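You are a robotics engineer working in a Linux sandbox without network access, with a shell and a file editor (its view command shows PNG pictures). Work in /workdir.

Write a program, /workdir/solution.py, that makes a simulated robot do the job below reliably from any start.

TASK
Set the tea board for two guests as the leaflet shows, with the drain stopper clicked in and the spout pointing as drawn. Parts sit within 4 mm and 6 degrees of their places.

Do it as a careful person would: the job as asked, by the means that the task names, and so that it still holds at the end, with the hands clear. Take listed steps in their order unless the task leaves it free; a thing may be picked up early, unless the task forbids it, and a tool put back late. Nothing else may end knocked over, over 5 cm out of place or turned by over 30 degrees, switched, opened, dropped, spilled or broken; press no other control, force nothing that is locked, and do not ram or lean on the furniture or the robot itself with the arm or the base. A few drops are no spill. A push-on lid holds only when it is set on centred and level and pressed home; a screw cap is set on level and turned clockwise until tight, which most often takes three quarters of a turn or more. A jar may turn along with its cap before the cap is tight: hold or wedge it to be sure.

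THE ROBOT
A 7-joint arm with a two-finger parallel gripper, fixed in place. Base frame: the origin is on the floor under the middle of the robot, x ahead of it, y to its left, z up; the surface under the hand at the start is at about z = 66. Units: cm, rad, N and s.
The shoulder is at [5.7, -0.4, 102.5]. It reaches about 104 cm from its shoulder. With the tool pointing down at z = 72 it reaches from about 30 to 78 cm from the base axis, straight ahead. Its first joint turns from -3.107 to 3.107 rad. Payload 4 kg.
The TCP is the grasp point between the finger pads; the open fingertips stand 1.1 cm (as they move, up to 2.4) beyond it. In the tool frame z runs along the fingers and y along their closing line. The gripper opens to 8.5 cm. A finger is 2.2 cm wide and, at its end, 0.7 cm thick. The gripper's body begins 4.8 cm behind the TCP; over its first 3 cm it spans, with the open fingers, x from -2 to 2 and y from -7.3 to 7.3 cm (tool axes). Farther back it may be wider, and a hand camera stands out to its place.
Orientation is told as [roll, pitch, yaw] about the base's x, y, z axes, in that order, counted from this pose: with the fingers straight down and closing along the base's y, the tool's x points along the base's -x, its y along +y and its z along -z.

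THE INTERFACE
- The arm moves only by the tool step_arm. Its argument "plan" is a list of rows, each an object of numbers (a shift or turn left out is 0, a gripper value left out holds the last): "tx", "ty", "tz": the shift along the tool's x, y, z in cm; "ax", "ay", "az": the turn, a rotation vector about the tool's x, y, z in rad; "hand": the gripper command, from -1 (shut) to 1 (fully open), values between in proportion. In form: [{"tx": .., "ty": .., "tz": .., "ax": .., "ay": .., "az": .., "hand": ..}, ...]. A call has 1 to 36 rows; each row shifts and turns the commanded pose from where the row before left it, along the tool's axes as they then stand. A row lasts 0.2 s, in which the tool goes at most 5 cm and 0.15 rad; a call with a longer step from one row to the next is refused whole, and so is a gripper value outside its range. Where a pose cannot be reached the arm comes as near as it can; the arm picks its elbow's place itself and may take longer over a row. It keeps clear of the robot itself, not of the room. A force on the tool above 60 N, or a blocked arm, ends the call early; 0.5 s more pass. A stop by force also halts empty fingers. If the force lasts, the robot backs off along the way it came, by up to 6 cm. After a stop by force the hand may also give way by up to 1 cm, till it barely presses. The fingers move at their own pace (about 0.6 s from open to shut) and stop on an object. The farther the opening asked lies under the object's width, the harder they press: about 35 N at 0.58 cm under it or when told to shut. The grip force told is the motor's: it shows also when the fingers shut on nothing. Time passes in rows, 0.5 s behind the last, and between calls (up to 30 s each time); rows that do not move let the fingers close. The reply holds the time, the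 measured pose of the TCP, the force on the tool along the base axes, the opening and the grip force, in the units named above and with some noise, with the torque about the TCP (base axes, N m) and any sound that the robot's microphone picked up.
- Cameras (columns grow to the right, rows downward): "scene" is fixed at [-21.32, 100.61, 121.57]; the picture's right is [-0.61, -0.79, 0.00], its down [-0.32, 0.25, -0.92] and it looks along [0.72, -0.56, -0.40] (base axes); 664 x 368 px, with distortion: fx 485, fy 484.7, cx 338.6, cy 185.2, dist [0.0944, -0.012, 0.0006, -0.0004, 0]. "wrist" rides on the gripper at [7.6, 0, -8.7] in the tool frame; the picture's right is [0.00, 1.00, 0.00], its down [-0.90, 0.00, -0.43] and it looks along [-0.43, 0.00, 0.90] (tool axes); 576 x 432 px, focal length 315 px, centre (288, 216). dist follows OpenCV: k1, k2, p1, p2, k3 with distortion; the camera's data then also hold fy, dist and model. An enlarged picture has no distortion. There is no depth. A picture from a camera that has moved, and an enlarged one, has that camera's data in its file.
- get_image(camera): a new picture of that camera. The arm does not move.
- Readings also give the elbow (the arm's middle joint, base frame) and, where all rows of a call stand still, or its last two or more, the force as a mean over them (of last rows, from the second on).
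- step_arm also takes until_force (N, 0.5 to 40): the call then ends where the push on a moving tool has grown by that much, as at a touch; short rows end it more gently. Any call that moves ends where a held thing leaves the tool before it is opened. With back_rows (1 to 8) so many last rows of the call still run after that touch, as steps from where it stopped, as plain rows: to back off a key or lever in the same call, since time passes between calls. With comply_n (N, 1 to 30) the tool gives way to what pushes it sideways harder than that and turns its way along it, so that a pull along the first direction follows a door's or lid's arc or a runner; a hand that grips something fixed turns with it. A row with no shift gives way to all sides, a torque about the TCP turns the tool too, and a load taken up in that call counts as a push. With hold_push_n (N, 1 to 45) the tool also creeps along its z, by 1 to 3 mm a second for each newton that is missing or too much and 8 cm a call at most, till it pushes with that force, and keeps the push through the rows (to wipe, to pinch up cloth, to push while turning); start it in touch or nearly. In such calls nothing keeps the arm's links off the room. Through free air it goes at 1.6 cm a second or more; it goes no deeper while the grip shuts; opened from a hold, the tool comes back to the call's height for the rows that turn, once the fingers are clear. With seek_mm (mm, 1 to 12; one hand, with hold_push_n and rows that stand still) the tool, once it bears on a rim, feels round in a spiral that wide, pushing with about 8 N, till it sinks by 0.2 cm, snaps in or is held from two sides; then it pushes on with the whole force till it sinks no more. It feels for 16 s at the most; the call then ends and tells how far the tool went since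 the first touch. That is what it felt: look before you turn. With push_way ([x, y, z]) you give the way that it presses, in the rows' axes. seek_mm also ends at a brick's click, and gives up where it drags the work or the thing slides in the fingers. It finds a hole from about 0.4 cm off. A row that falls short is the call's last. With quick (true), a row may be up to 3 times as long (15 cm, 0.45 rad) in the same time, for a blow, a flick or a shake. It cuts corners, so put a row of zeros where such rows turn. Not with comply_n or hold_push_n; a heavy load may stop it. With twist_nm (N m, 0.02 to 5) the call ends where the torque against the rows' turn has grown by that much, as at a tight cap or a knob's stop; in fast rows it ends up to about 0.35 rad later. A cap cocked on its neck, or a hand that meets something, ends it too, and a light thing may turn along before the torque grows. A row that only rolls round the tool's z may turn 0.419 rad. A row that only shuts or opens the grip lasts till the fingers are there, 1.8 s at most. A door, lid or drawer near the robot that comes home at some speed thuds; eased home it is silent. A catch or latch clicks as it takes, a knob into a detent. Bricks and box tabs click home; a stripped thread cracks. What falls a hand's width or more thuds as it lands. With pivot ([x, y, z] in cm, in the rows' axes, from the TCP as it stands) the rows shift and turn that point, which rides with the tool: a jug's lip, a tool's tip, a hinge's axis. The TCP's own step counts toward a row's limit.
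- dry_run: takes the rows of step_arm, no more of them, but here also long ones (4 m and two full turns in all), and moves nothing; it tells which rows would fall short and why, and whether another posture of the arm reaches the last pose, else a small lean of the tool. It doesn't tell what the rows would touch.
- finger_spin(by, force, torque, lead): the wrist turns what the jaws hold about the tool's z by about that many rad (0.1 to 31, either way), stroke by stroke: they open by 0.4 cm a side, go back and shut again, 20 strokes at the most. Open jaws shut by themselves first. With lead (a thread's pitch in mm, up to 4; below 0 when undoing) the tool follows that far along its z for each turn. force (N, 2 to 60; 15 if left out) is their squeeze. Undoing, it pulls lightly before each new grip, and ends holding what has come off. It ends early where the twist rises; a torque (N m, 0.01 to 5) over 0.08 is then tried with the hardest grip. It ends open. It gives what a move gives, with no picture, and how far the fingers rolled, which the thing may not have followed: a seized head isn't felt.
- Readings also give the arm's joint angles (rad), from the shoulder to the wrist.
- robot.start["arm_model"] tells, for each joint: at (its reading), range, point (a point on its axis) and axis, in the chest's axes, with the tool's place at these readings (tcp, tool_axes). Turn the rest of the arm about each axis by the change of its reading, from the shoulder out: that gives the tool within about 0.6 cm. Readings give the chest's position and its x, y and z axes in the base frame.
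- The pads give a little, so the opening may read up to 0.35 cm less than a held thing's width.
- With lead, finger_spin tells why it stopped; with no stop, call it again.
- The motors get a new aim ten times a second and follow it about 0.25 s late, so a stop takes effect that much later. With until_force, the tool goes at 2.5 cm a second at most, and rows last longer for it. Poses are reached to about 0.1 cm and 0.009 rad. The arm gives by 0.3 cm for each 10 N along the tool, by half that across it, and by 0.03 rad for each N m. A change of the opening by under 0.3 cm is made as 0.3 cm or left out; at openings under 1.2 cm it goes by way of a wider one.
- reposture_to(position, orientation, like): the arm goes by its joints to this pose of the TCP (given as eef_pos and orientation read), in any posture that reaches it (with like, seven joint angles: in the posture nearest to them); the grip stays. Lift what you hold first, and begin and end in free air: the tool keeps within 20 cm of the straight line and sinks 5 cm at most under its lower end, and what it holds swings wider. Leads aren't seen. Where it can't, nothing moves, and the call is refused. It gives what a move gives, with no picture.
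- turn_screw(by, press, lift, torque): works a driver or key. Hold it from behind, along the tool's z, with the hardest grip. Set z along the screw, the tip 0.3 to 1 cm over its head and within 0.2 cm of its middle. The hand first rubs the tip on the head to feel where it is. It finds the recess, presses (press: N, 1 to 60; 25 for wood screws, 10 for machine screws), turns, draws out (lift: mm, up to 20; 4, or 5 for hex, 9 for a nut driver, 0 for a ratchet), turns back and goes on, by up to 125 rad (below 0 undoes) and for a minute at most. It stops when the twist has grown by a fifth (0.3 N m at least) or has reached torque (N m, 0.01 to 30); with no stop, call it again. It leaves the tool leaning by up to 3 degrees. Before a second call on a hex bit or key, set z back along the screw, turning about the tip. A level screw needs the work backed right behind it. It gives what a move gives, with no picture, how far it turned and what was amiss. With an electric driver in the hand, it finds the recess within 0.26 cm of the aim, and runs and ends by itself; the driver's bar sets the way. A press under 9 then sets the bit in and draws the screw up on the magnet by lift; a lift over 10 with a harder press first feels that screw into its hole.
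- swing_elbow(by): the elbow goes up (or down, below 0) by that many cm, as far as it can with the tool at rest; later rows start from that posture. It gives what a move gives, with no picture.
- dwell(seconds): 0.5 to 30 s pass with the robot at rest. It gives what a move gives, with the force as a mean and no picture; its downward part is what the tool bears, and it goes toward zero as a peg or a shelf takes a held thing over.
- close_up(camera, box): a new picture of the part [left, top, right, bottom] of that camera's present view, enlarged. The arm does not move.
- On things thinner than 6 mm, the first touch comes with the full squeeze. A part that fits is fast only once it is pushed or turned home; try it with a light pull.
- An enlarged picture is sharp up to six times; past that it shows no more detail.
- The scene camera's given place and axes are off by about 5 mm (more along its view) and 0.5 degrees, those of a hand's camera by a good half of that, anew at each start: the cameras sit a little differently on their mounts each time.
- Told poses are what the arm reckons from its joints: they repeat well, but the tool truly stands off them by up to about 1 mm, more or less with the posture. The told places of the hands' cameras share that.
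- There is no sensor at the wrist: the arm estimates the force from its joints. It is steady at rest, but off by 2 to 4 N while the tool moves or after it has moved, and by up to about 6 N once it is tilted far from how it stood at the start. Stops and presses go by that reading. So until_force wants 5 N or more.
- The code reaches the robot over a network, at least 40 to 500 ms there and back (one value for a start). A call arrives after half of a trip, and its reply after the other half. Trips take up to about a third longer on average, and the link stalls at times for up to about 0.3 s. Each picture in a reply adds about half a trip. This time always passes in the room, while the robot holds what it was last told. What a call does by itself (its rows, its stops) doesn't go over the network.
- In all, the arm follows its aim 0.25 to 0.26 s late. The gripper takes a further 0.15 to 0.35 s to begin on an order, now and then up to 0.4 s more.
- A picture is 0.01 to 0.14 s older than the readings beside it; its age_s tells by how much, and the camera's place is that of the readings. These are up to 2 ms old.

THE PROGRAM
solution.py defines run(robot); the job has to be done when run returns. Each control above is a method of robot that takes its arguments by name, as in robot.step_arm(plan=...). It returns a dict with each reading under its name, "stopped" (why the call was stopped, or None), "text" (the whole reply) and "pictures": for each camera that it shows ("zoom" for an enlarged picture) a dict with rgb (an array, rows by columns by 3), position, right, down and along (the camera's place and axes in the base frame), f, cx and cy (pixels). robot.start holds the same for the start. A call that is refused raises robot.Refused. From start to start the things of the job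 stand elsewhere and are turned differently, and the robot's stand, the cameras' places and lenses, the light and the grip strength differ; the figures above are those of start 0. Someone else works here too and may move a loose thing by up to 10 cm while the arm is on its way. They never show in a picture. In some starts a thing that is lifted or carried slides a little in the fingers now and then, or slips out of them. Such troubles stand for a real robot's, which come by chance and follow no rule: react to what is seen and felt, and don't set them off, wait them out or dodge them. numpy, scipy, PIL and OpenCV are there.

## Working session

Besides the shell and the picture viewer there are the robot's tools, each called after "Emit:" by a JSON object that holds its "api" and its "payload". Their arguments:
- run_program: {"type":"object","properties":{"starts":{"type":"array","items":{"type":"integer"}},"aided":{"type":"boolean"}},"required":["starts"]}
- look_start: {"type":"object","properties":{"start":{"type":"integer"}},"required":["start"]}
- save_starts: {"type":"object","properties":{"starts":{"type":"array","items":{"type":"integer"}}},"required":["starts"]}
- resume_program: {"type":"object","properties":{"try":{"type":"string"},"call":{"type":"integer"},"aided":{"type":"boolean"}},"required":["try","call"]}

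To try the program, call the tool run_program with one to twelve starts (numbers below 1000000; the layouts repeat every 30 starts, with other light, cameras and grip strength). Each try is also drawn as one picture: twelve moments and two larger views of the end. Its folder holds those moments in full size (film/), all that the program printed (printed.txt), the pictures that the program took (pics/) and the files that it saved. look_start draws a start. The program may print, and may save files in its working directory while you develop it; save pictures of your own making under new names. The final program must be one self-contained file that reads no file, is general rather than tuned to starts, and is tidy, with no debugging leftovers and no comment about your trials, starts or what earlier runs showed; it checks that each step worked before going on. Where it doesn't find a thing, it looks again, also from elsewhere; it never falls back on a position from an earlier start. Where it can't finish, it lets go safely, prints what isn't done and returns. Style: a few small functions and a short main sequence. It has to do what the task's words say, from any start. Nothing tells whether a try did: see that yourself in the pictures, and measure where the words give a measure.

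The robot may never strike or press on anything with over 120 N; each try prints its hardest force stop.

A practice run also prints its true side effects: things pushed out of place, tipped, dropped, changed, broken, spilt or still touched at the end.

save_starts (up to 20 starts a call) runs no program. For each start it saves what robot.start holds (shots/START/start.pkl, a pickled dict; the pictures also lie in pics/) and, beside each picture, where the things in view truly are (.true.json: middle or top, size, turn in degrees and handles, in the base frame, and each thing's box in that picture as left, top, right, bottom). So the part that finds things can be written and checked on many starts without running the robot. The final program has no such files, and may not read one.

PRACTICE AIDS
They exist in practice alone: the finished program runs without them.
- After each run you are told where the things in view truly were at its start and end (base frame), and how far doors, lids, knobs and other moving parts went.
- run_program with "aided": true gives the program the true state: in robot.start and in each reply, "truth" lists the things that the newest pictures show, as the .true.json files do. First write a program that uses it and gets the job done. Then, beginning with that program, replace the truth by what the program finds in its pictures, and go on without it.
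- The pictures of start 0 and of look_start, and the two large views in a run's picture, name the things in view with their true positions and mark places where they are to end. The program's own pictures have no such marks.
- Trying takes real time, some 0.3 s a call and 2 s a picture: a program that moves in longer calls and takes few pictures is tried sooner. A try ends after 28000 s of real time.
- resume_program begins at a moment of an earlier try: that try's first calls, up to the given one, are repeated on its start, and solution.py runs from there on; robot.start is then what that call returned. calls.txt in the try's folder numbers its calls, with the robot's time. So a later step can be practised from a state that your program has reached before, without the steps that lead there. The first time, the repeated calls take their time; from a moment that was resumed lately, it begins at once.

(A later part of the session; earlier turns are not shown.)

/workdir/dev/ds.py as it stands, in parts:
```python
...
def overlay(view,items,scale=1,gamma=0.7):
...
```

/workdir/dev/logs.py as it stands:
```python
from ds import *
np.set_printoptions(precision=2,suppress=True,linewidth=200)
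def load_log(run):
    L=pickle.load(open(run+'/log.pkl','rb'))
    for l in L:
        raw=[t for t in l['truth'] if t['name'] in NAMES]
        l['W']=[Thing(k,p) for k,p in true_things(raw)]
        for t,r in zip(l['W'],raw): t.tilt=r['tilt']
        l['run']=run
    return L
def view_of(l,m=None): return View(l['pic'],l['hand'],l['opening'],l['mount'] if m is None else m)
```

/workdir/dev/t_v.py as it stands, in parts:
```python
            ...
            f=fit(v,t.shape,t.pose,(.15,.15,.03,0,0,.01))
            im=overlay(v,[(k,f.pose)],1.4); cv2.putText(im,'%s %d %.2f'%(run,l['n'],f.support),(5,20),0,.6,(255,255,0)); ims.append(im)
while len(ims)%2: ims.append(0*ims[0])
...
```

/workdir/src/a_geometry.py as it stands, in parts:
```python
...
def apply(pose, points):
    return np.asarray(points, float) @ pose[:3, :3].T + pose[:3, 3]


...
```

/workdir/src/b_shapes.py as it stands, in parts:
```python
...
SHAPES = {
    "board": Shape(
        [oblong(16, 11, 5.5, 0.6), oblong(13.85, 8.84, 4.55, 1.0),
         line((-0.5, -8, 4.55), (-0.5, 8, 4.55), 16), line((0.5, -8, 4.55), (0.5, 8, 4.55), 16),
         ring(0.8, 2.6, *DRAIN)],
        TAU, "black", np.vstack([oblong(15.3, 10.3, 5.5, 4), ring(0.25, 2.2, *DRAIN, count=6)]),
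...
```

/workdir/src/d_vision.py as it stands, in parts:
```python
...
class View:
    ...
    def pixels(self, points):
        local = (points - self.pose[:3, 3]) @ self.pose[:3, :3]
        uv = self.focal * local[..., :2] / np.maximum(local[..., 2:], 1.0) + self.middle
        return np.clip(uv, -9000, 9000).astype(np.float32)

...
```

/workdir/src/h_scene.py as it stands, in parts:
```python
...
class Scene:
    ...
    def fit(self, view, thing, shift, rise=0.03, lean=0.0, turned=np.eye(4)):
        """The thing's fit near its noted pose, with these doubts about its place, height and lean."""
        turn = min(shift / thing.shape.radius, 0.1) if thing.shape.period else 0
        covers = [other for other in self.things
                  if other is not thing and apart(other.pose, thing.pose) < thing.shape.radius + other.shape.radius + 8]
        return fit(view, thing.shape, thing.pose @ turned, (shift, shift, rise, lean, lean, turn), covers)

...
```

Emit:
{"api": "run_program", "payload": {"starts": [40,41,42,43,44,45,46,47,48,49], "aided": true}}

```text
start 40: the program ran to its end; ended at 584 s after 298 calls; force stops 0; side effects: none; picture: runs/022_start40/film.png
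truly, at the start (base frame, cm): draining tea board middle [50.5, 37.0, 68.7], turned -90.0 degrees; bamboo grate middle [51.9, 68.9, 67.4], turned 69.0 degrees; twin coaster middle [55.5, 12.5, 66.6], turned -90.0 degrees; tall aroma cup middle [31.9, 49.7, 68.6], turned -174.0 degrees; wide tasting cup middle [34.2, 35.5, 67.5], turned -89.0 degrees; bamboo grate middle [70.3, -9.1, 67.4], turned -95.0 degrees; twin coaster middle [64.2, 8.5, 66.6], turned 110.0 degrees; tall aroma cup middle [35.5, 42.4, 68.6], turned -77.0 degrees; wide tasting cup middle [34.4, 24.0, 67.5], turned -89.0 degrees; clay teapot middle [47.2, 12.0, 68.5], turned -87.0 degrees; clay teapot lid middle [38.6, 10.5, 67.4], turned 153.0 degrees; sharing pitcher middle [53.2, 1.2, 69.3], turned -72.0 degrees; leaf sieve middle [45.1, 0.4, 67.3], turned -91.0 degrees; clay tortoise middle [49.1, -8.3, 67.3], turned 45.0 degrees; drain stopper middle [34.7, 18.0, 66.9], turned 151.0 degrees
truly, at the end (base frame, cm): draining tea board middle [50.5, 37.0, 68.7], turned -90.0 degrees; bamboo grate middle [50.4, 29.6, 71.9], turned 90.0 degrees; twin coaster middle [45.0, 29.8, 72.1], turned -90.0 degrees; tall aroma cup middle [45.0, 47.0, 75.0], turned -164.0 degrees; wide tasting cup middle [45.1, 41.6, 73.9], turned -69.0 degrees; bamboo grate middle [50.4, 44.4, 71.9], turned -90.0 degrees; twin coaster middle [45.0, 44.3, 72.1], turned -90.0 degrees; tall aroma cup middle [45.0, 32.5, 75.0], turned -6.0 degrees; wide tasting cup middle [44.9, 27.0, 73.9], turned -78.0 degrees; clay teapot middle [55.7, 44.6, 74.0], turned -91.0 degrees; clay teapot lid middle [55.8, 44.6, 77.2], turned -108.0 degrees; sharing pitcher middle [56.0, 33.1, 74.8], turned -42.0 degrees; leaf sieve middle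 [56.1, 33.0, 77.8], turned -52.0 degrees; clay tortoise middle [55.5, 25.7, 72.7], turned -90.0 degrees; leaflet middle [76.8, 39.7, 79.3], turned -95.0 degrees
worst 14 wide cup 0.20 stopper 0.05 teapot 1.00 stopper 0.00

start 41: the program ran to its end; ended at 521 s after 313 calls; force stops 0; side effects: none; picture: runs/022_start41/film.png
truly, at the start (base frame, cm): draining tea board middle [55.5, 32.0, 68.7], turned -90.0 degrees; bamboo grate middle [56.2, 63.0, 67.4], turned -110.0 degrees; twin coaster middle [62.1, 3.6, 66.6], turned -75.0 degrees; tall aroma cup middle [38.3, 46.4, 68.6], turned 55.0 degrees; wide tasting cup middle [39.8, 30.0, 67.5], turned -68.0 degrees; bamboo grate middle [74.4, -14.2, 67.4], turned -70.0 degrees; twin coaster middle [77.1, 6.7, 66.6], turned -125.0 degrees; tall aroma cup middle [39.4, 39.7, 68.6], turned 97.0 degrees; wide tasting cup middle [38.3, 20.2, 67.5], turned -99.0 degrees; clay teapot middle [51.3, 6.7, 68.5], turned -81.0 degrees; clay teapot lid middle [40.7, 11.7, 67.4], turned -86.0 degrees; sharing pitcher middle [71.8, 17.1, 69.3], turned 0.0 degrees; leaf sieve middle [52.1, -4.0, 67.3], turned -91.0 degrees; clay tortoise middle [57.8, -13.4, 67.3], turned -77.0 degrees; drain stopper middle [43.9, -2.7, 66.9], turned 101.0 degrees
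truly, at the end (base frame, cm): draining tea board middle [55.5, 32.0, 68.7], turned -90.0 degrees; bamboo grate middle [55.4, 24.6, 71.9], turned -90.0 degrees; twin coaster middle [49.9, 39.4, 72.1], turned 90.0 degrees; tall aroma cup middle [50.0, 27.4, 75.0], turned 66.0 degrees; wide tasting cup middle [50.0, 36.7, 73.9], turned -48.0 degrees; bamboo grate middle [55.4, 39.4, 71.9], turned -90.0 degrees; twin coaster middle [49.9, 24.7, 72.1], turned -90.0 degrees; tall aroma cup middle [50.0, 42.1, 75.0], turned 117.0 degrees; wide tasting cup middle [49.9, 21.9, 73.9], turned -100.0 degrees; clay teapot middle [60.7, 39.6, 74.0], turned -90.0 degrees; clay teapot lid middle [60.6, 39.5, 77.2], turned 13.0 degrees; sharing pitcher middle [61.1, 28.1, 74.8], turned 19.0 degrees; leaf sieve middle [61.1, 28.1, 77.8], turned -61.0 degrees; clay tortoise middle [60.5, 20.7, 72.7], turned -90.0 degrees; drain stopper middle [58.5, 24.5, 69.1], turned 131.0 degrees; leaflet middle [81.7, 44.8, 79.3], turned -93.0 degrees
the grate slipped out of the fingers
worst 14 tortoise 0.15 stopper 0.05 sieve 0.00 stopper 0.00

start 42: the program ran to its end; ended at 832 s after 477 calls; force stops 0; side effects: none; picture: runs/022_start42/film.png
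truly, at the start (base frame, cm): draining tea board middle [65.5, 32.0, 68.7], turned -90.0 degrees; bamboo grate middle [61.7, 65.0, 67.4], turned -110.0 degrees; twin coaster middle [70.5, 7.1, 66.6], turned -83.0 degrees; tall aroma cup middle [47.3, 46.7, 68.6], turned -51.0 degrees; wide tasting cup middle [49.4, 29.6, 67.5], turned -23.0 degrees; bamboo grate middle [86.4, -13.4, 67.4], turned -69.0 degrees; twin coaster middle [86.5, 12.4, 66.6], turned -129.0 degrees; tall aroma cup middle [48.3, 40.5, 68.6], turned -89.0 degrees; wide tasting cup middle [46.9, 20.6, 67.5], turned -84.0 degrees; clay teapot middle [62.1, 8.2, 68.5], turned -90.0 degrees; clay teapot lid middle [52.7, 8.4, 67.4], turned -97.0 degrees; sharing pitcher middle [70.1, -3.3, 69.3], turned -88.0 degrees; leaf sieve middle [61.4, -2.3, 67.3], turned -92.0 degrees; clay tortoise middle [62.2, -11.2, 67.3], turned 91.0 degrees; drain stopper middle [51.2, 14.3, 66.9], turned -82.0 degrees
truly, at the end (base frame, cm): draining tea board middle [65.5, 32.0, 68.7], turned -90.0 degrees; bamboo grate middle [65.4, 24.6, 71.9], turned -90.0 degrees; twin coaster middle [59.9, 39.5, 72.1], turned 90.0 degrees; tall aroma cup middle [62.3, 39.7, 74.4], turned -131.0 degrees; wide tasting cup middle [60.0, 22.0, 73.9], turned -14.0 degrees; bamboo grate middle [65.4, 39.4, 71.9], turned -90.0 degrees; twin coaster middle [59.9, 24.7, 72.1], turned 90.0 degrees; tall aroma cup middle [48.3, 40.5, 68.6], turned -89.0 degrees; wide tasting cup middle [59.9, 36.7, 73.9], turned -82.0 degrees; clay teapot middle [70.6, 39.5, 74.0], turned -90.0 degrees; clay teapot lid middle [70.6, 39.6, 77.2], turned -132.0 degrees; sharing pitcher middle [71.0, 28.1, 74.8], turned -69.0 degrees; leaf sieve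 middle [71.1, 28.0, 77.8], turned -70.0 degrees; clay tortoise middle [70.3, 20.6, 72.7], turned -90.0 degrees; leaflet middle [90.8, 41.9, 79.3], turned -86.0 degrees
the pitcher slipped out of the fingers
the pitcher is not where it was
the coaster does not sit right
the tall cup is not where it was
the tall cup was not found
the tall cup is not where it was
the tall cup was not found
the tall cup is not where it was
the tall cup was not found
the tall cup is not where it was
the tall cup could not be set in its place
not done: tall cup, tall cup

start 43: the program ran to its end; ended at 507 s after 307 calls; force stops 0; side effects: none; picture: runs/022_start43/film.png
truly, at the start (base frame, cm): draining tea board middle [60.5, 32.0, 68.7], turned -90.0 degrees; bamboo grate middle [57.8, 68.9, 67.4], turned 50.0 degrees; twin coaster middle [65.4, 6.8, 66.6], turned -87.0 degrees; tall aroma cup middle [46.4, 49.1, 68.6], turned -96.0 degrees; wide tasting cup middle [43.2, 32.7, 67.5], turned -97.0 degrees; bamboo grate middle [80.4, -14.7, 67.4], turned -96.0 degrees; twin coaster middle [74.2, 4.8, 66.6], turned -87.0 degrees; tall aroma cup middle [42.0, 40.4, 68.6], turned -96.0 degrees; wide tasting cup middle [45.1, 25.3, 67.5], turned -106.0 degrees; clay teapot middle [56.6, 8.0, 68.5], turned -104.0 degrees; clay teapot lid middle [62.5, -3.3, 67.4], turned -11.0 degrees; sharing pitcher middle [82.7, 1.8, 69.3], turned -63.0 degrees; leaf sieve middle [43.4, 14.1, 67.3], turned -93.0 degrees; clay tortoise middle [63.3, -12.1, 67.3], turned -44.0 degrees; drain stopper middle [51.4, -5.8, 66.9], turned 124.0 degrees
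truly, at the end (base frame, cm): draining tea board middle [60.5, 32.0, 68.7], turned -90.0 degrees; bamboo grate middle [60.4, 24.6, 71.9], turned 90.0 degrees; twin coaster middle [54.9, 39.4, 72.1], turned -90.0 degrees; tall aroma cup middle [55.0, 27.5, 75.0], turned -37.0 degrees; wide tasting cup middle [54.9, 36.8, 73.9], turned -106.0 degrees; bamboo grate middle [60.5, 39.4, 71.9], turned -90.0 degrees; twin coaster middle [54.9, 24.8, 72.1], turned -90.0 degrees; tall aroma cup middle [54.9, 42.1, 75.0], turned -75.0 degrees; wide tasting cup middle [54.9, 22.1, 73.9], turned -96.0 degrees; clay teapot middle [65.8, 39.6, 74.0], turned -90.0 degrees; clay teapot lid middle [65.7, 39.6, 77.2], turned 18.0 degrees; sharing pitcher middle [66.0, 28.0, 74.8], turned -43.0 degrees; leaf sieve middle [66.0, 28.0, 77.8], turned -152.0 degrees; clay tortoise middle [65.5, 20.7, 72.7], turned -90.0 degrees; drain stopper middle [63.5, 24.5, 69.1], turned 154.0 degrees; leaflet middle [89.7, 43.5, 79.3], turned -76.0 degrees
the grate is not where it was
worst 14 wide cup 0.20 stopper 0.05 tall cup 0.00 stopper 0.00

start 44: the program ran to its end; ended at 592 s after 302 calls; force stops 0; side effects: none; picture: runs/022_start44/film.png
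truly, at the start (base frame, cm): draining tea board middle [60.5, 42.0, 68.7], turned -90.0 degrees; bamboo grate middle [52.5, 74.0, 67.4], turned -25.0 degrees; twin coaster middle [65.5, 16.7, 66.6], turned -91.0 degrees; tall aroma cup middle [41.0, 54.2, 68.6], turned 87.0 degrees; wide tasting cup middle [41.9, 35.7, 67.5], turned -59.0 degrees; bamboo grate middle [80.8, 4.7, 67.6], turned -99.0 degrees; twin coaster middle [79.8, 21.7, 66.6], turned 133.0 degrees; tall aroma cup middle [44.0, 44.7, 68.6], turned -95.0 degrees; wide tasting cup middle [44.0, 25.2, 67.5], turned -89.0 degrees; clay teapot middle [56.4, 16.6, 68.5], turned -97.0 degrees; clay teapot lid middle [48.6, 14.9, 67.4], turned -99.0 degrees; sharing pitcher middle [64.1, 5.2, 69.3], turned -103.0 degrees; leaf sieve middle [55.9, 5.4, 67.3], turned -85.0 degrees; clay tortoise middle [62.5, -3.0, 67.3], turned 9.0 degrees; drain stopper middle [42.7, 19.2, 66.9], turned -128.0 degrees
truly, at the end (base frame, cm): draining tea board middle [60.5, 42.0, 68.7], turned -90.0 degrees; bamboo grate middle [60.4, 34.6, 71.9], turned -90.0 degrees; twin coaster middle [54.9, 49.4, 72.1], turned -90.0 degrees; tall aroma cup middle [55.1, 37.6, 75.0], turned 98.0 degrees; wide tasting cup middle [55.0, 32.2, 73.9], turned -78.0 degrees; bamboo grate middle [60.6, 49.4, 71.9], turned -90.0 degrees; twin coaster middle [55.0, 34.9, 72.1], turned -90.0 degrees; tall aroma cup middle [55.0, 52.1, 75.0], turned -74.0 degrees; wide tasting cup middle [55.0, 46.7, 73.9], turned -78.0 degrees; clay teapot middle [65.6, 49.8, 74.0], turned -90.0 degrees; clay teapot lid middle [65.7, 49.7, 77.2], turned -19.0 degrees; sharing pitcher middle [66.0, 38.1, 74.8], turned -82.0 degrees; leaf sieve middle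 [66.1, 38.1, 77.8], turned -85.0 degrees; clay tortoise middle [65.4, 30.6, 72.7], turned -90.0 degrees; drain stopper middle [63.5, 34.5, 69.1], turned -136.0 degrees; leaflet middle [87.1, 51.1, 79.3], turned -90.0 degrees
worst 14 tall cup 0.28 stopper 0.05 wide cup 0.00 stopper 0.00

start 45: the program ran to its end; ended at 183 s after 108 calls; force stops 0; side effects: none; picture: runs/022_start45/film.png
truly, at the start (base frame, cm): draining tea board middle [50.5, 27.0, 68.7], turned -90.0 degrees; bamboo grate middle [56.1, 65.2, 67.4], turned -173.0 degrees; twin coaster middle [55.5, 2.5, 66.6], turned -90.0 degrees; tall aroma cup middle [36.9, 56.0, 68.6], turned 173.0 degrees; wide tasting cup middle [34.4, 24.6, 67.5], turned -98.0 degrees; bamboo grate middle [72.0, -15.5, 67.4], turned 91.0 degrees; twin coaster middle [67.4, 3.3, 66.6], turned 10.0 degrees; tall aroma cup middle [31.8, 36.5, 68.6], turned -64.0 degrees; wide tasting cup middle [32.5, 15.4, 67.5], turned -20.0 degrees; clay teapot middle [47.0, 3.3, 68.5], turned -84.0 degrees; clay teapot lid middle [39.1, 3.1, 67.4], turned -91.0 degrees; sharing pitcher middle [55.5, -8.1, 69.3], turned -95.0 degrees; leaf sieve middle [47.1, -9.1, 67.3], turned -77.0 degrees; clay tortoise middle [54.0, -17.3, 67.3], turned -100.0 degrees; drain stopper middle [34.0, 6.3, 66.9], turned 0.0 degrees
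truly, at the end (base frame, cm): draining tea board middle [50.5, 27.0, 68.7], turned -90.0 degrees; bamboo grate middle [56.1, 65.2, 67.4], turned -173.0 degrees; twin coaster middle [55.5, 2.5, 66.6], turned -90.0 degrees; tall aroma cup middle [36.9, 56.0, 68.6], turned 173.0 degrees; wide tasting cup middle [34.4, 24.6, 67.5], turned -98.0 degrees; bamboo grate middle [72.0, -15.5, 67.4], turned 91.0 degrees; twin coaster middle [67.4, 3.3, 66.6], turned 10.0 degrees; tall aroma cup middle [31.8, 36.5, 68.6], turned -64.0 degrees; wide tasting cup middle [32.5, 15.4, 67.5], turned -20.0 degrees; clay teapot middle [47.0, 3.3, 68.5], turned -84.0 degrees; clay teapot lid middle [39.1, 3.1, 67.4], turned -91.0 degrees; sharing pitcher middle [55.5, -8.1, 69.3], turned -95.0 degrees; leaf sieve middle [47.1, -9.1, 67.3], turned -77.0 degrees; clay tortoise middle [54.0, -17.3, 67.3], turned -100.0 degrees; drain stopper middle [33.6, 7.2, 67.2], turned -2.0 degrees
the stopper slipped out of the fingers
the stopper is not where it was
the stopper is not where it was
the stopper has moved
the stopper did not come between the fingers
the stopper is not where it was
the stopper is not where it was
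the stopper could not be set in its place
not done: stopper, grate, grate, teapot, tortoise, pitcher, lid, sieve, coaster, coaster, wide cup, wide cup, tall cup, tall cup

start 46: the program ran to its end; ended at 662 s after 333 calls; force stops 0; side effects: none; picture: runs/022_start46/film.png
truly, at the start (base frame, cm): draining tea board middle [55.5, 37.0, 68.7], turned -90.0 degrees; bamboo grate middle [48.1, 66.1, 67.4], turned 68.0 degrees; twin coaster middle [61.7, 13.3, 66.6], turned -87.0 degrees; tall aroma cup middle [38.4, 46.1, 68.6], turned -175.0 degrees; wide tasting cup middle [39.4, 38.6, 67.5], turned -104.0 degrees; bamboo grate middle [76.8, -7.9, 67.4], turned -168.0 degrees; twin coaster middle [69.0, 12.5, 66.6], turned -90.0 degrees; tall aroma cup middle [36.9, 19.8, 68.6], turned 70.0 degrees; wide tasting cup middle [36.8, 28.4, 67.5], turned -88.0 degrees; clay teapot middle [51.8, 12.8, 68.5], turned -98.0 degrees; clay teapot lid middle [62.5, -5.4, 67.4], turned -54.0 degrees; sharing pitcher middle [76.6, 12.7, 69.3], turned -172.0 degrees; leaf sieve middle [47.5, 1.3, 67.3], turned -63.0 degrees; clay tortoise middle [49.5, -7.6, 67.3], turned 61.0 degrees; drain stopper middle [44.2, 12.4, 66.9], turned -73.0 degrees
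truly, at the end (base frame, cm): draining tea board middle [55.5, 37.0, 68.7], turned -90.0 degrees; bamboo grate middle [55.4, 29.6, 71.9], turned 90.0 degrees; twin coaster middle [49.9, 44.5, 72.1], turned -89.0 degrees; tall aroma cup middle [49.9, 47.3, 75.0], turned -154.0 degrees; wide tasting cup middle [50.0, 27.2, 73.9], turned -114.0 degrees; bamboo grate middle [55.5, 44.4, 71.9], turned -90.0 degrees; twin coaster middle [49.9, 29.8, 72.1], turned -90.0 degrees; tall aroma cup middle [50.0, 32.6, 75.0], turned 107.0 degrees; wide tasting cup middle [50.0, 41.8, 73.9], turned -87.0 degrees; clay teapot middle [60.8, 44.6, 74.0], turned -90.0 degrees; clay teapot lid middle [60.9, 44.6, 77.2], turned -4.0 degrees; sharing pitcher middle [61.0, 33.2, 74.8], turned -157.0 degrees; leaf sieve middle [60.9, 33.2, 77.8], turned 6.0 degrees; clay tortoise middle [60.3, 25.7, 72.7], turned -89.0 degrees; drain stopper middle [58.5, 29.5, 69.1], turned -64.0 degrees; leaflet middle [85.5, 48.7, 79.3], turned -85.0 degrees
the grate slipped out of the fingers
the wide cup does not sit right
worst 14 tall cup 0.30 stopper 0.05 coaster 1.00 stopper 0.00

start 47: the program ran to its end; ended at 571 s after 329 calls; force stops 0; side effects: none; picture: runs/022_start47/film.png
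truly, at the start (base frame, cm): draining tea board middle [65.5, 27.0, 68.7], turned -90.0 degrees; bamboo grate middle [62.1, 60.8, 67.4], turned 97.0 degrees; twin coaster middle [70.4, 2.8, 66.6], turned -94.0 degrees; tall aroma cup middle [50.8, 48.4, 68.6], turned -93.0 degrees; wide tasting cup middle [50.1, 23.5, 67.5], turned -177.0 degrees; bamboo grate middle [83.3, -14.9, 67.4], turned -88.0 degrees; twin coaster middle [79.0, 2.5, 66.6], turned -90.0 degrees; tall aroma cup middle [50.8, 31.5, 68.6], turned -106.0 degrees; wide tasting cup middle [47.3, 14.2, 67.5], turned -86.0 degrees; clay teapot middle [62.1, 3.4, 68.5], turned -85.0 degrees; clay teapot lid middle [53.7, -5.4, 67.4], turned -133.0 degrees; sharing pitcher middle [67.1, -9.6, 69.3], turned -118.0 degrees; leaf sieve middle [57.9, -14.9, 67.3], turned -47.0 degrees; clay tortoise middle [86.8, 3.3, 67.3], turned 131.0 degrees; drain stopper middle [54.7, 2.1, 66.9], turned -114.0 degrees
truly, at the end (base frame, cm): draining tea board middle [65.5, 27.0, 68.7], turned -90.0 degrees; bamboo grate middle [65.5, 19.7, 71.9], turned 90.0 degrees; twin coaster middle [59.9, 34.4, 72.1], turned 90.0 degrees; tall aroma cup middle [59.9, 37.2, 75.0], turned -73.0 degrees; wide tasting cup middle [60.0, 17.0, 73.9], turned -162.0 degrees; bamboo grate middle [65.4, 34.4, 71.9], turned -90.0 degrees; twin coaster middle [60.0, 19.7, 72.1], turned -90.0 degrees; tall aroma cup middle [60.0, 22.4, 75.0], turned -37.0 degrees; wide tasting cup middle [60.0, 31.7, 73.9], turned -76.0 degrees; clay teapot middle [70.7, 34.6, 74.0], turned -91.0 degrees; clay teapot lid middle [70.7, 34.5, 77.2], turned -134.0 degrees; sharing pitcher middle [71.1, 23.1, 74.8], turned -98.0 degrees; leaf sieve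 middle [71.0, 23.1, 77.8], turned 4.0 degrees; clay tortoise middle [70.5, 15.7, 72.7], turned -91.0 degrees; drain stopper middle [68.5, 19.5, 69.1], turned -88.0 degrees; leaflet middle [90.3, 32.2, 79.3], turned -85.0 degrees
the tortoise does not sit right
worst 14 tall cup 0.20 stopper 0.05 teapot 1.00 stopper 0.00

start 48: the program ran to its end; ended at 540 s after 294 calls; force stops 0; side effects: none; picture: runs/022_start48/film.png
truly, at the start (base frame, cm): draining tea board middle [60.5, 42.0, 68.7], turned -90.0 degrees; bamboo grate middle [54.7, 71.4, 67.4], turned -71.0 degrees; twin coaster middle [66.5, 17.4, 66.6], turned -90.0 degrees; tall aroma cup middle [45.4, 56.4, 68.6], turned 16.0 degrees; wide tasting cup middle [42.8, 40.3, 67.5], turned -83.0 degrees; bamboo grate middle [79.9, -4.1, 67.4], turned -100.0 degrees; twin coaster middle [78.1, 14.0, 66.6], turned 11.0 degrees; tall aroma cup middle [41.4, 49.7, 68.6], turned 162.0 degrees; wide tasting cup middle [43.0, 27.9, 67.5], turned -144.0 degrees; clay teapot middle [57.9, 16.7, 68.5], turned -89.0 degrees; clay teapot lid middle [47.0, 19.1, 67.4], turned -85.0 degrees; sharing pitcher middle [63.1, 3.0, 69.3], turned 140.0 degrees; leaf sieve middle [53.7, 5.6, 67.3], turned -78.0 degrees; clay tortoise middle [54.4, -3.1, 67.3], turned -167.0 degrees; drain stopper middle [78.8, 22.0, 66.9], turned 141.0 degrees
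truly, at the end (base frame, cm): draining tea board middle [60.5, 42.0, 68.7], turned -90.0 degrees; bamboo grate middle [60.4, 34.6, 71.9], turned -90.0 degrees; twin coaster middle [54.9, 34.8, 72.1], turned -90.0 degrees; tall aroma cup middle [54.9, 37.5, 75.0], turned 56.0 degrees; wide tasting cup middle [54.8, 46.7, 73.9], turned -92.0 degrees; bamboo grate middle [60.5, 49.4, 71.9], turned -90.0 degrees; twin coaster middle [54.8, 49.5, 72.1], turned 90.0 degrees; tall aroma cup middle [54.9, 52.2, 75.0], turned 172.0 degrees; wide tasting cup middle [55.0, 32.1, 73.9], turned -154.0 degrees; clay teapot middle [65.8, 49.7, 74.0], turned -90.0 degrees; clay teapot lid middle [65.8, 49.6, 77.2], turned -124.0 degrees; sharing pitcher middle [66.0, 38.1, 74.8], turned 170.0 degrees; leaf sieve middle [66.0, 38.1, 77.8], turned -17.0 degrees; clay tortoise middle [65.4, 30.7, 72.7], turned -90.0 degrees; drain stopper middle [63.5, 34.5, 69.1], turned 151.0 degrees; leaflet middle [92.5, 55.1, 79.3], turned -82.0 degrees
worst 14 coaster 0.22 stopper 0.05 wide cup 0.00 stopper 0.00

start 49: the program ran to its end; ended at 511 s after 271 calls; force stops 0; side effects: none; picture: runs/022_start49/film.png
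truly, at the start (base frame, cm): draining tea board middle [56.9, 37.8, 68.7], turned 87.0 degrees; bamboo grate middle [50.6, 70.9, 67.4], turned -125.0 degrees; twin coaster middle [57.3, 13.1, 66.6], turned -86.0 degrees; tall aroma cup middle [36.7, 52.1, 68.6], turned 10.0 degrees; wide tasting cup middle [31.4, 32.3, 67.5], turned -174.0 degrees; bamboo grate middle [72.9, -7.7, 67.4], turned -86.0 degrees; twin coaster middle [69.5, 7.4, 66.6], turned 148.0 degrees; tall aroma cup middle [31.2, 40.0, 68.6], turned -119.0 degrees; wide tasting cup middle [37.6, 20.6, 67.5], turned 163.0 degrees; clay teapot middle [47.9, 12.1, 68.5], turned -93.0 degrees; clay teapot lid middle [40.2, 7.8, 67.4], turned -108.0 degrees; sharing pitcher middle [52.5, 0.3, 69.3], turned -86.0 degrees; leaf sieve middle [44.9, -1.3, 67.3], turned -88.0 degrees; clay tortoise middle [51.3, -9.0, 67.3], turned 101.0 degrees; drain stopper middle [38.1, 14.1, 66.9], turned -21.0 degrees
truly, at the end (base frame, cm): draining tea board middle [56.9, 37.8, 68.7], turned 87.0 degrees; bamboo grate middle [57.3, 45.2, 71.9], turned -93.0 degrees; twin coaster middle [57.3, 13.1, 66.6], turned -86.0 degrees; tall aroma cup middle [36.7, 52.1, 68.6], turned 10.0 degrees; wide tasting cup middle [31.4, 32.3, 67.5], turned -174.0 degrees; bamboo grate middle [56.5, 30.5, 71.9], turned -93.0 degrees; twin coaster middle [69.5, 7.4, 66.6], turned 148.0 degrees; tall aroma cup middle [31.2, 40.0, 68.6], turned -119.0 degrees; wide tasting cup middle [37.6, 20.6, 67.5], turned 163.0 degrees; clay teapot middle [51.2, 30.7, 74.0], turned 86.0 degrees; clay teapot lid middle [40.2, 7.8, 67.4], turned -108.0 degrees; sharing pitcher middle [52.5, -6.9, 68.8], turned -40.0 degrees; leaf sieve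 middle [44.9, -1.3, 67.3], turned -88.0 degrees; clay tortoise middle [52.8, 49.4, 72.7], turned 87.0 degrees
the pitcher slipped out of the fingers
the pitcher was not found
the pitcher is not where it was
the pitcher was not found
the pitcher is not where it was
the pitcher was not found
the pitcher is not where it was
the pitcher could not be set in its place
not done: pitcher, lid, sieve, coaster, coaster, wide cup, wide cup, tall cup, tall cup
```

```bash
cd /workdir && grep -n -B9 -A8 -m1 "tall cup is not where" runs/022_start42/dev.txt | cut -c1-230; echo; grep -n -B5 -A22 -m1 "STOPPED" runs/022_start45/dev.txt | cut -c1-210; echo;  grep -n -B4 -A8 -m1 "STOPPED" runs/022_start49/dev.txt | cut -c1-230; echo; grep -H "STOPPED" runs/022_*/dev.txt | cut -c1-200
```

```text
159- 559 #325     touch False [-0.02  0.09  0.52] [ 0.62  1.21 -0.21  0.6   0.21  1.39  0.48]
160- 568 #328     held tall cup ok ['0.81/0.7', '0.86/0.7', '0.88/0.7'] moved [0.02 0.08 0.05] lean 0.3 err [ 0.26 -0.16  0.29] yaw 0.0 true tilt 3 w 3.25
161- 568 #328     line_up coaster ok ['0.78/0.5', '0.78/0.5'] moved [-0.01 -0.04  0.01] err [ 0.08  0.03 -0.02] yaw 0.4 true tilt 0
162- 574 #332     touch False [ 0.07 -0.03  0.59] [ 0.66  1.14  0.06  0.74 -0.1   1.26 -1.3 ]
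163- 578 #335     held tall cup ok ['0.87/0.7', '0.88/0.7', '0.85/0.7'] moved [ 0.03 -0.02 -0.01] lean 0.2 err [ 0.29 -0.08  0.35] yaw -0.0 true tilt 3 w 3.25
164- 578 #335     line_up coaster ok ['0.84/0.4', '0.84/0.4'] moved [0.02 0.04 0.  ] err [ 0.11  0.07 -0.02] yaw 0.3 true tilt 0
165- 584 #339     touch False [0.05 0.07 0.58] [ 0.65  1.14  0.04  0.73 -0.08  1.27 -1.14]
166- 590 #344     sits_right board ok ['0.96/0.3', '0.96/0.3'] moved [0. 0. 0.] err [ 0.06  0.02 -0.04] yaw 0.1 true tilt 0
167- 590 #344     sits_right tall cup MISSED ['0.18/0.9', '0.16/1.0', '0.22/1.0'] moved [0. 0. 0.] err [-2.28  2.5  -0.3 ] yaw -0.0 true tilt 88
168: 590 #344 PRINT the tall cup is not where it was
169- 592 #345 SEARCH tall cup [60.02 42.2  72.4 ]
170- 599 #351     sighted tall cup [(0.19, 49.5, 42.3, 71.5, 0), (0.19, 52.1, 38.3, 66.0, 0), (0.18, 40.9, 35.2, 66.0, 0)]
171- 608 #357     sighted tall cup [(0.27, 61.3, 40.6, 71.5, 0), (0.25, 50.2, 40.6, 71.5, 0), (0.24, 50.4, 40.6, 72.4, 0)]
172- 646 #385     sighted tall cup [(0.35, 79.7, 54.5, 71.5, 0), (0.3, 79.3, 53.8, 72.4, 0), (0.3, -3.3, 77.3, 72.4, 0)]
173- 646 #385 PRINT the tall cup was not found
174- 674 #388     approach tall cup MISSED ['0.07/0.9', '0.14/0.9', '0.19/1.0'] moved [0. 0. 0.] err [-2.28  2.5  -0.3 ] yaw -0.0 true tilt 88
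175- 674 #388 PRINT the tall cup is not where it was
176- 677 #389 SEARCH tall cup [60.02 42.2  72.4 ]

11-  43 #30     sighted wide cup [(0.9, 32.5, 15.4, 66.0, 0), (0.89, 34.4, 24.6, 66.0, 0), (0.57, 47.0, -9.4, 66.0, 0)]
12-  43 #30     sighted tall cup [(0.9, 31.8, 36.6, 66.0, 0), (0.88, 36.8, 56.1, 66.0, 0), (0.38, 33.5, 15.7, 66.0, 0)]
13-  77 #32     approach stopper ok ['0.95/1.0', '0.95/1.0'] moved [ 0.03 -0.01 -0.  ] err [-0.01  0.   -0.  ] yaw 0.0 true tilt 0
14-  77 #32 pick stopper [33.99  6.3  66.  ] grip 0.0 tilt -0.30 cost 1.5 gap 1.8
15-  80 #35     pick_up stopper ok ['0.89/1.0', '0.88/1.0'] moved [-0.1   0.    0.01] err [-0.11  0.    0.01] yaw 0.0 true tilt 0
16:  87 #39 STOPPED stopped in row 5: the held thing left the tool; the commanded pose is now the measured one [36.14, 7.27, 77.37] [0.199, 0.679, -0.035, 2.014, 0.017, 0.745, -0.052]
17-  88 #40 PRINT the stopper slipped out of the fingers
18-  90 #41 SEARCH stopper [35.77  7.2  74.04]
19-  99 #48     sighted stopper [(0.56, 34.6, 7.0, 68.2, 0), (0.51, 34.7, 6.4, 68.2, 0), (0.5, 34.0, 7.0, 66.0, 0)]
20-  99 #48 FOUND [34.55  7.   68.15] err [0.35 0.5  2.75] yaw 0.0 true tilt 44
21- 103 #50     approach stopper MISSED ['0.11/1.0', '0.25/1.0', '0.31/1.0'] moved [0. 0. 0.] err [0.35 0.5  2.75] yaw 0.0 true tilt 44
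22- 103 #50 PRINT the stopper is not where it was
23- 104 #51 SEARCH stopper [34.55  7.   68.15]
24- 111 #57     sighted stopper [(0.55, 34.0, 6.9, 66.0, 0), (0.52, 34.4, 7.0, 68.2, 0), (0.49, 34.3, 6.5, 66.0, 0)]
25- 111 #57 FOUND [34.03  6.9  66.  ] err [-0.17  0.4   0.6 ] yaw 0.0 true tilt 44
26- 115 #59     approach stopper MISSED ['0.39/1.0', '0.41/1.0', '0.38/1.0'] moved [0. 0. 0.] err [-0.17  0.4   0.6 ] yaw 0.0 true tilt 44
27- 115 #59 PRINT the stopper is not where it was
28- 117 #60 SEARCH stopper [34.03  6.9  66.  ]
29- 124 #66     sighted stopper [(0.54, 34.1, 6.8, 66.0, 0), (0.52, 34.4, 7.0, 68.2, 0), (0.46, 34.5, 6.3, 68.2, 0)]
30- 124 #66 FOUND [34.07  6.79 66.  ] err [-0.13  0.29  0.6 ] yaw 0.0 true tilt 44
31- 128 #68     approach stopper ok ['0.41/1.0', '0.41/1.0'] moved [-0.03  0.01  0.  ] err [-0.16  0.3   0.6 ] yaw 0.0 true tilt 44
32- 128 #68 pick stopper [34.04  6.8  66.  ] grip 0.0 tilt -0.15 cost 1.5 gap 1.8
33- 131 #71     pick_up stopper ok ['0.30/1.0', '0.13/1.0', '0.40/1.0'] moved [ 0.59 -0.03  0.34] err [0.43 0.27 0.94] yaw -0.0 true tilt 44
34- 131 #71 PRINT the stopper has moved
35- 136 #75     approach stopper ok ['0.50/1.0', '0.50/1.0'] moved [ 0.13 -0.03 -0.  ] err [0.57 0.24 0.94] yaw -0.0 true tilt 44
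36- 136 #75 pick stopper [34.77  6.74 66.34] grip 0.0 tilt -0.15 cost 1.3 gap 1.8
37- 139 #78     pick_up stopper ok ['0.43/1.0', '0.39/1.0'] moved [ 0.22 -0.03 -0.  ] err [0.79 0.21 0.93] yaw -0.0 true tilt 44
38- 145 #81 PRINT the stopper did not come between the fingers

58- 281 #127     sits tortoise True 0.16
59- 285 #129     approach pitcher ok ['0.95/0.9', '0.95/0.9'] moved [-0.01  0.03  0.  ] err [-0.01  0.06  0.  ] yaw 0.0 true tilt 0
60- 285 #129 pick pitcher [52.49  0.36 66.  ] grip 0.0 tilt 0.00 cost 0.5 gap 1.8
61- 289 #132     pick_up pitcher ok ['0.86/1.0', '0.86/1.0'] moved [ 0.02  0.01 -0.01] err [ 0.    0.07 -0.  ] yaw 0.0 true tilt 0
62: 297 #136 STOPPED stopped in row 5: the held thing left the tool; the commanded pose is now the measured one [52.54, 0.31, 83.86] [-0.106, 0.623, -0.168, 1.731, 0.134, 0.801, -0.126]
63- 299 #137 PRINT the pitcher slipped out of the fingers
64- 301 #138 SEARCH pitcher [52.47  0.32 78.41]
65- 308 #145     sighted pitcher [(0.29, 53.2, -5.5, 66.0, 0), (0.28, 53.1, -6.4, 66.0, 0), (0.27, 53.1, -6.8, 66.0, 0)]
66- 318 #151     sighted pitcher [(0.36, 53.2, -6.0, 66.0, 0), (0.35, 53.2, -5.5, 66.0, 0), (0.31, 53.2, -6.8, 66.0, 0)]
67- 359 #179     sighted pitcher [(0.31, 53.0, -6.8, 66.0, 0), (0.29, 53.2, -7.2, 66.0, 0), (0.27, 52.9, -7.4, 66.0, 0)]
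68- 359 #179 PRINT the pitcher was not found
69- 370 #182     approach pitcher MISSED ['0.19/0.9', '0.20/0.9', '0.32/1.0'] moved [0. 0. 0.] err [-0.03  7.22 13.21] yaw -0.0 true tilt 83
70- 370 #182 PRINT the pitcher is not where it was

runs/022_start41/dev.txt: 136 #64 STOPPED stopped in row 6: the held thing left the tool; the commanded pose is now the measured one [73.7, -12.14, 79.64] [-0.197, 1.164, -0.061, 0.686, 0.058, 1.295, 
runs/022_start42/dev.txt: 275 #137 STOPPED stopped in row 6: the held thing left the tool; the commanded pose is now the measured one [70.57, -1.06, 81.68] [-0.058, 0.906, -0.068, 1.208, 0.052, 0.88, 
runs/022_start45/dev.txt:  87 #39 STOPPED stopped in row 5: the held thing left the tool; the commanded pose is now the measured one [36.14, 7.27, 77.37] [0.199, 0.679, -0.035, 2.014, 0.017, 0.745, -0
runs/022_start46/dev.txt: 153 #64 STOPPED stopped in row 7: the held thing left the tool; the commanded pose is now the measured one [75.37, -4.43, 79.81] [-0.051, 1.047, 0.014, 0.953, 0.014, 0.997, -
runs/022_start49/dev.txt: 297 #136 STOPPED stopped in row 5: the held thing left the tool; the commanded pose is now the measured one [52.54, 0.31, 83.86] [-0.106, 0.623, -0.168, 1.731, 0.134, 0.801, 
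```

```bash
cd /workdir && export OMP_NUM_THREADS=1 && sed -n 153,159p runs/022_start42/dev.txt | cut -c1-220; grep -h "held tall" runs/02[02]_*/dev.txt | sed 's/.*lean/lean/' | awk '{printf "%s | ", $0} NR%2==0 {print ""}' | sed 's/yaw -*0.0 //g' | head -24; cat > dev/t_heldpic.py <<'E'
from logs import *
ims=[]
for a in sys.argv[1:]:
    run,ns=a.split(':'); L=load_log('runs/'+run)
    for l in L:
        if str(l['n']) in ns.split(','):
            v=view_of(l); k=l['held']; p=min([p for kk,p in l['things'] if kk==k],key=lambda p:np.linalg.norm(p[:3,3]-l['hand'][:3,3]))
            f=fit(v,SHAPES[k],p,(.1,.1,.08,.01,.01,0)); im=overlay(v,[(k,f.pose)],2.4)
            c=(v.pixels(apply(p,[(0,0,SHAPES[k].height/2)]))[0]*2.4).astype(int); im=cv2.copyMakeBorder(im,400,400,400,400,0); r=260
            ims.append(im[c[1]+400-r:c[1]+400+r,c[0]+400-r:c[0]+400+r].copy()); cv2.putText(ims[-1],'%s %d %.2f'%(run,l['n'],f.support),(5,20),0,.6,(255,255,0))
while len(ims)%3: ims.append(0*ims[0])
cv2.imwrite('m.png',np.vstack([np.hstack(ims[i:i+3]) for i in range(0,len(ims),3)])[...,::-1])
E
N=$(grep -h "held tall" runs/022_start44/dev.txt | head -1 | sed 's/.*#\([0-9]*\).*/\1/'); python3 dev/t_heldpic.py 022_start42:328,335 022_start44:$N
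```

```text
 550 #317     held tall cup ok ['0.20/0.5', '0.81/0.6', '0.83/0.6'] moved [ 0.15  0.37 -0.89] lean 3.6 err [0.14 0.43 0.79] yaw -0.0 true tilt 0 w 3.25
 550 #317     line_up coaster ok ['0.85/0.3', '0.86/0.3'] moved [0.02 0.05 0.  ] err [ 0.07  0.06 -0.03] yaw 0.2 true tilt 0
 551 #319     held tall cup ok ['0.77/0.6', '0.86/0.6', '0.90/0.6'] moved [ 0.06 -0.03 -0.67] lean 6.2 err [0.33 0.49 0.39] yaw -0.0 true tilt 4 w 3.25
 551 #319     line_up coaster ok ['0.88/0.4', '0.88/0.4'] moved [ 0.03 -0.    0.  ] err [ 0.09  0.06 -0.03] yaw 0.3 true tilt 0
 553 #321     held tall cup ok ['0.92/0.6', '0.93/0.6', '0.94/0.6'] moved [ 0.   -0.03  0.01] lean 0.2 err [0.16 0.26 0.28] yaw 0.0 true tilt 3 w 3.25
 553 #321     line_up coaster ok ['0.86/0.4', '0.86/0.4'] moved [0.   0.02 0.  ] err [ 0.1   0.07 -0.03] yaw 0.4 true tilt 0
 559 #325     touch False [-0.02  0.09  0.52] [ 0.62  1.21 -0.21  0.6   0.21  1.39  0.48]
lean 0.1 err [-0.06 -0.06 -0.05] true tilt 0 w 3.33 | lean 0.1 err [-0.05  0.01  0.08] true tilt 0 w 3.33 | 
lean 0.4 err [ 0.12 -0.02  0.07] true tilt 0 w 3.28 | lean 0.1 err [0.14 0.07 0.09] true tilt 0 w 3.21 | 
lean 0.4 err [ 0.02 -0.05  0.09] true tilt 0 w 3.24 | lean 0.2 err [ 0.01 -0.04  0.05] true tilt 0 w 3.28 | 
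lean 0.2 err [ 0.08 -0.03  0.  ] true tilt 0 w 3.24 | lean 0.4 err [ 0.03  0.   -0.  ] true tilt 0 w 3.24 | 
lean 0.2 err [ 0.07 -0.02 -0.05] true tilt 0 w 3.2 | lean 0.1 err [ 0.01 -0.06 -0.01] true tilt 0 w 3.31 | 
lean 0.0 err [-0.02 -0.06 -0.  ] true tilt 0 w 3.31 | lean 0.3 err [-0.01 -0.01  0.05] true tilt 1 w 3.31 | 
lean 0.2 err [-0.07 -0.12 -0.01] true tilt 0 w 3.36 | lean 0.2 err [-0.05 -0.12 -0.02] true tilt 0 w 3.25 | 
lean 0.4 err [ 0.04 -0.09  0.02] true tilt 0 w 3.33 | lean 0.2 err [ 0.05 -0.08  0.02] true tilt 0 w 3.33 | 
lean 0.0 err [ 0.05 -0.12  0.08] true tilt 0 w 3.2 | lean 0.2 err [ 0.05 -0.17  0.  ] true tilt 0 w 3.25 | 
lean 0.3 err [0.1  0.04 0.02] true tilt 0 w 3.36 | lean 0.1 err [ 0.04 -0.01 -0.02] true tilt 0 w 3.25 | 
lean 0.4 err [ 0.07 -0.07 -0.03] true tilt 0 w 3.33 | lean 0.3 err [ 0.07 -0.   -0.06] true tilt 0 w 3.24 | 
lean 3.6 err [0.14 0.43 0.79] true tilt 0 w 3.25 | lean 6.2 err [0.33 0.49 0.39] true tilt 4 w 3.25 | 
lean 0.2 err [0.16 0.26 0.28] true tilt 3 w 3.25 | lean 0.3 err [ 0.26 -0.16  0.29] true tilt 3 w 3.25 | 
lean 0.2 err [ 0.29 -0.08  0.35] true tilt 3 w 3.25 | lean 0.2 err [-0.14 -0.1  -0.08] true tilt 0 w 3.19 | 
lean 0.1 err [-0.12 -0.14  0.04] true tilt 0 w 3.19 | lean 0.3 err [-0.06 -0.03 -0.02] true tilt 0 w 3.19 | 
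lean 0.2 err [-0.11 -0.02  0.02] true tilt 1 w 3.19 | lean 0.4 err [-0.14  0.03  0.04] true tilt 1 w 3.32 | 
lean 0.1 err [-0.05 -0.06  0.01] true tilt 0 w 3.29 | lean 0.9 err [-0.05 -0.06  0.08] true tilt 1 w 3.18 | 
lean 0.2 err [ 0.07 -0.22  0.05] true tilt 0 w 3.2 | lean 0.4 err [ 0.12 -0.15  0.09] true tilt 0 w 3.2 | 
lean 0.1 err [-0.12 -0.05 -0.01] true tilt 0 w 3.23 | lean 0.4 err [-0.08  0.01  0.02] true tilt 0 w 3.33 | 
```

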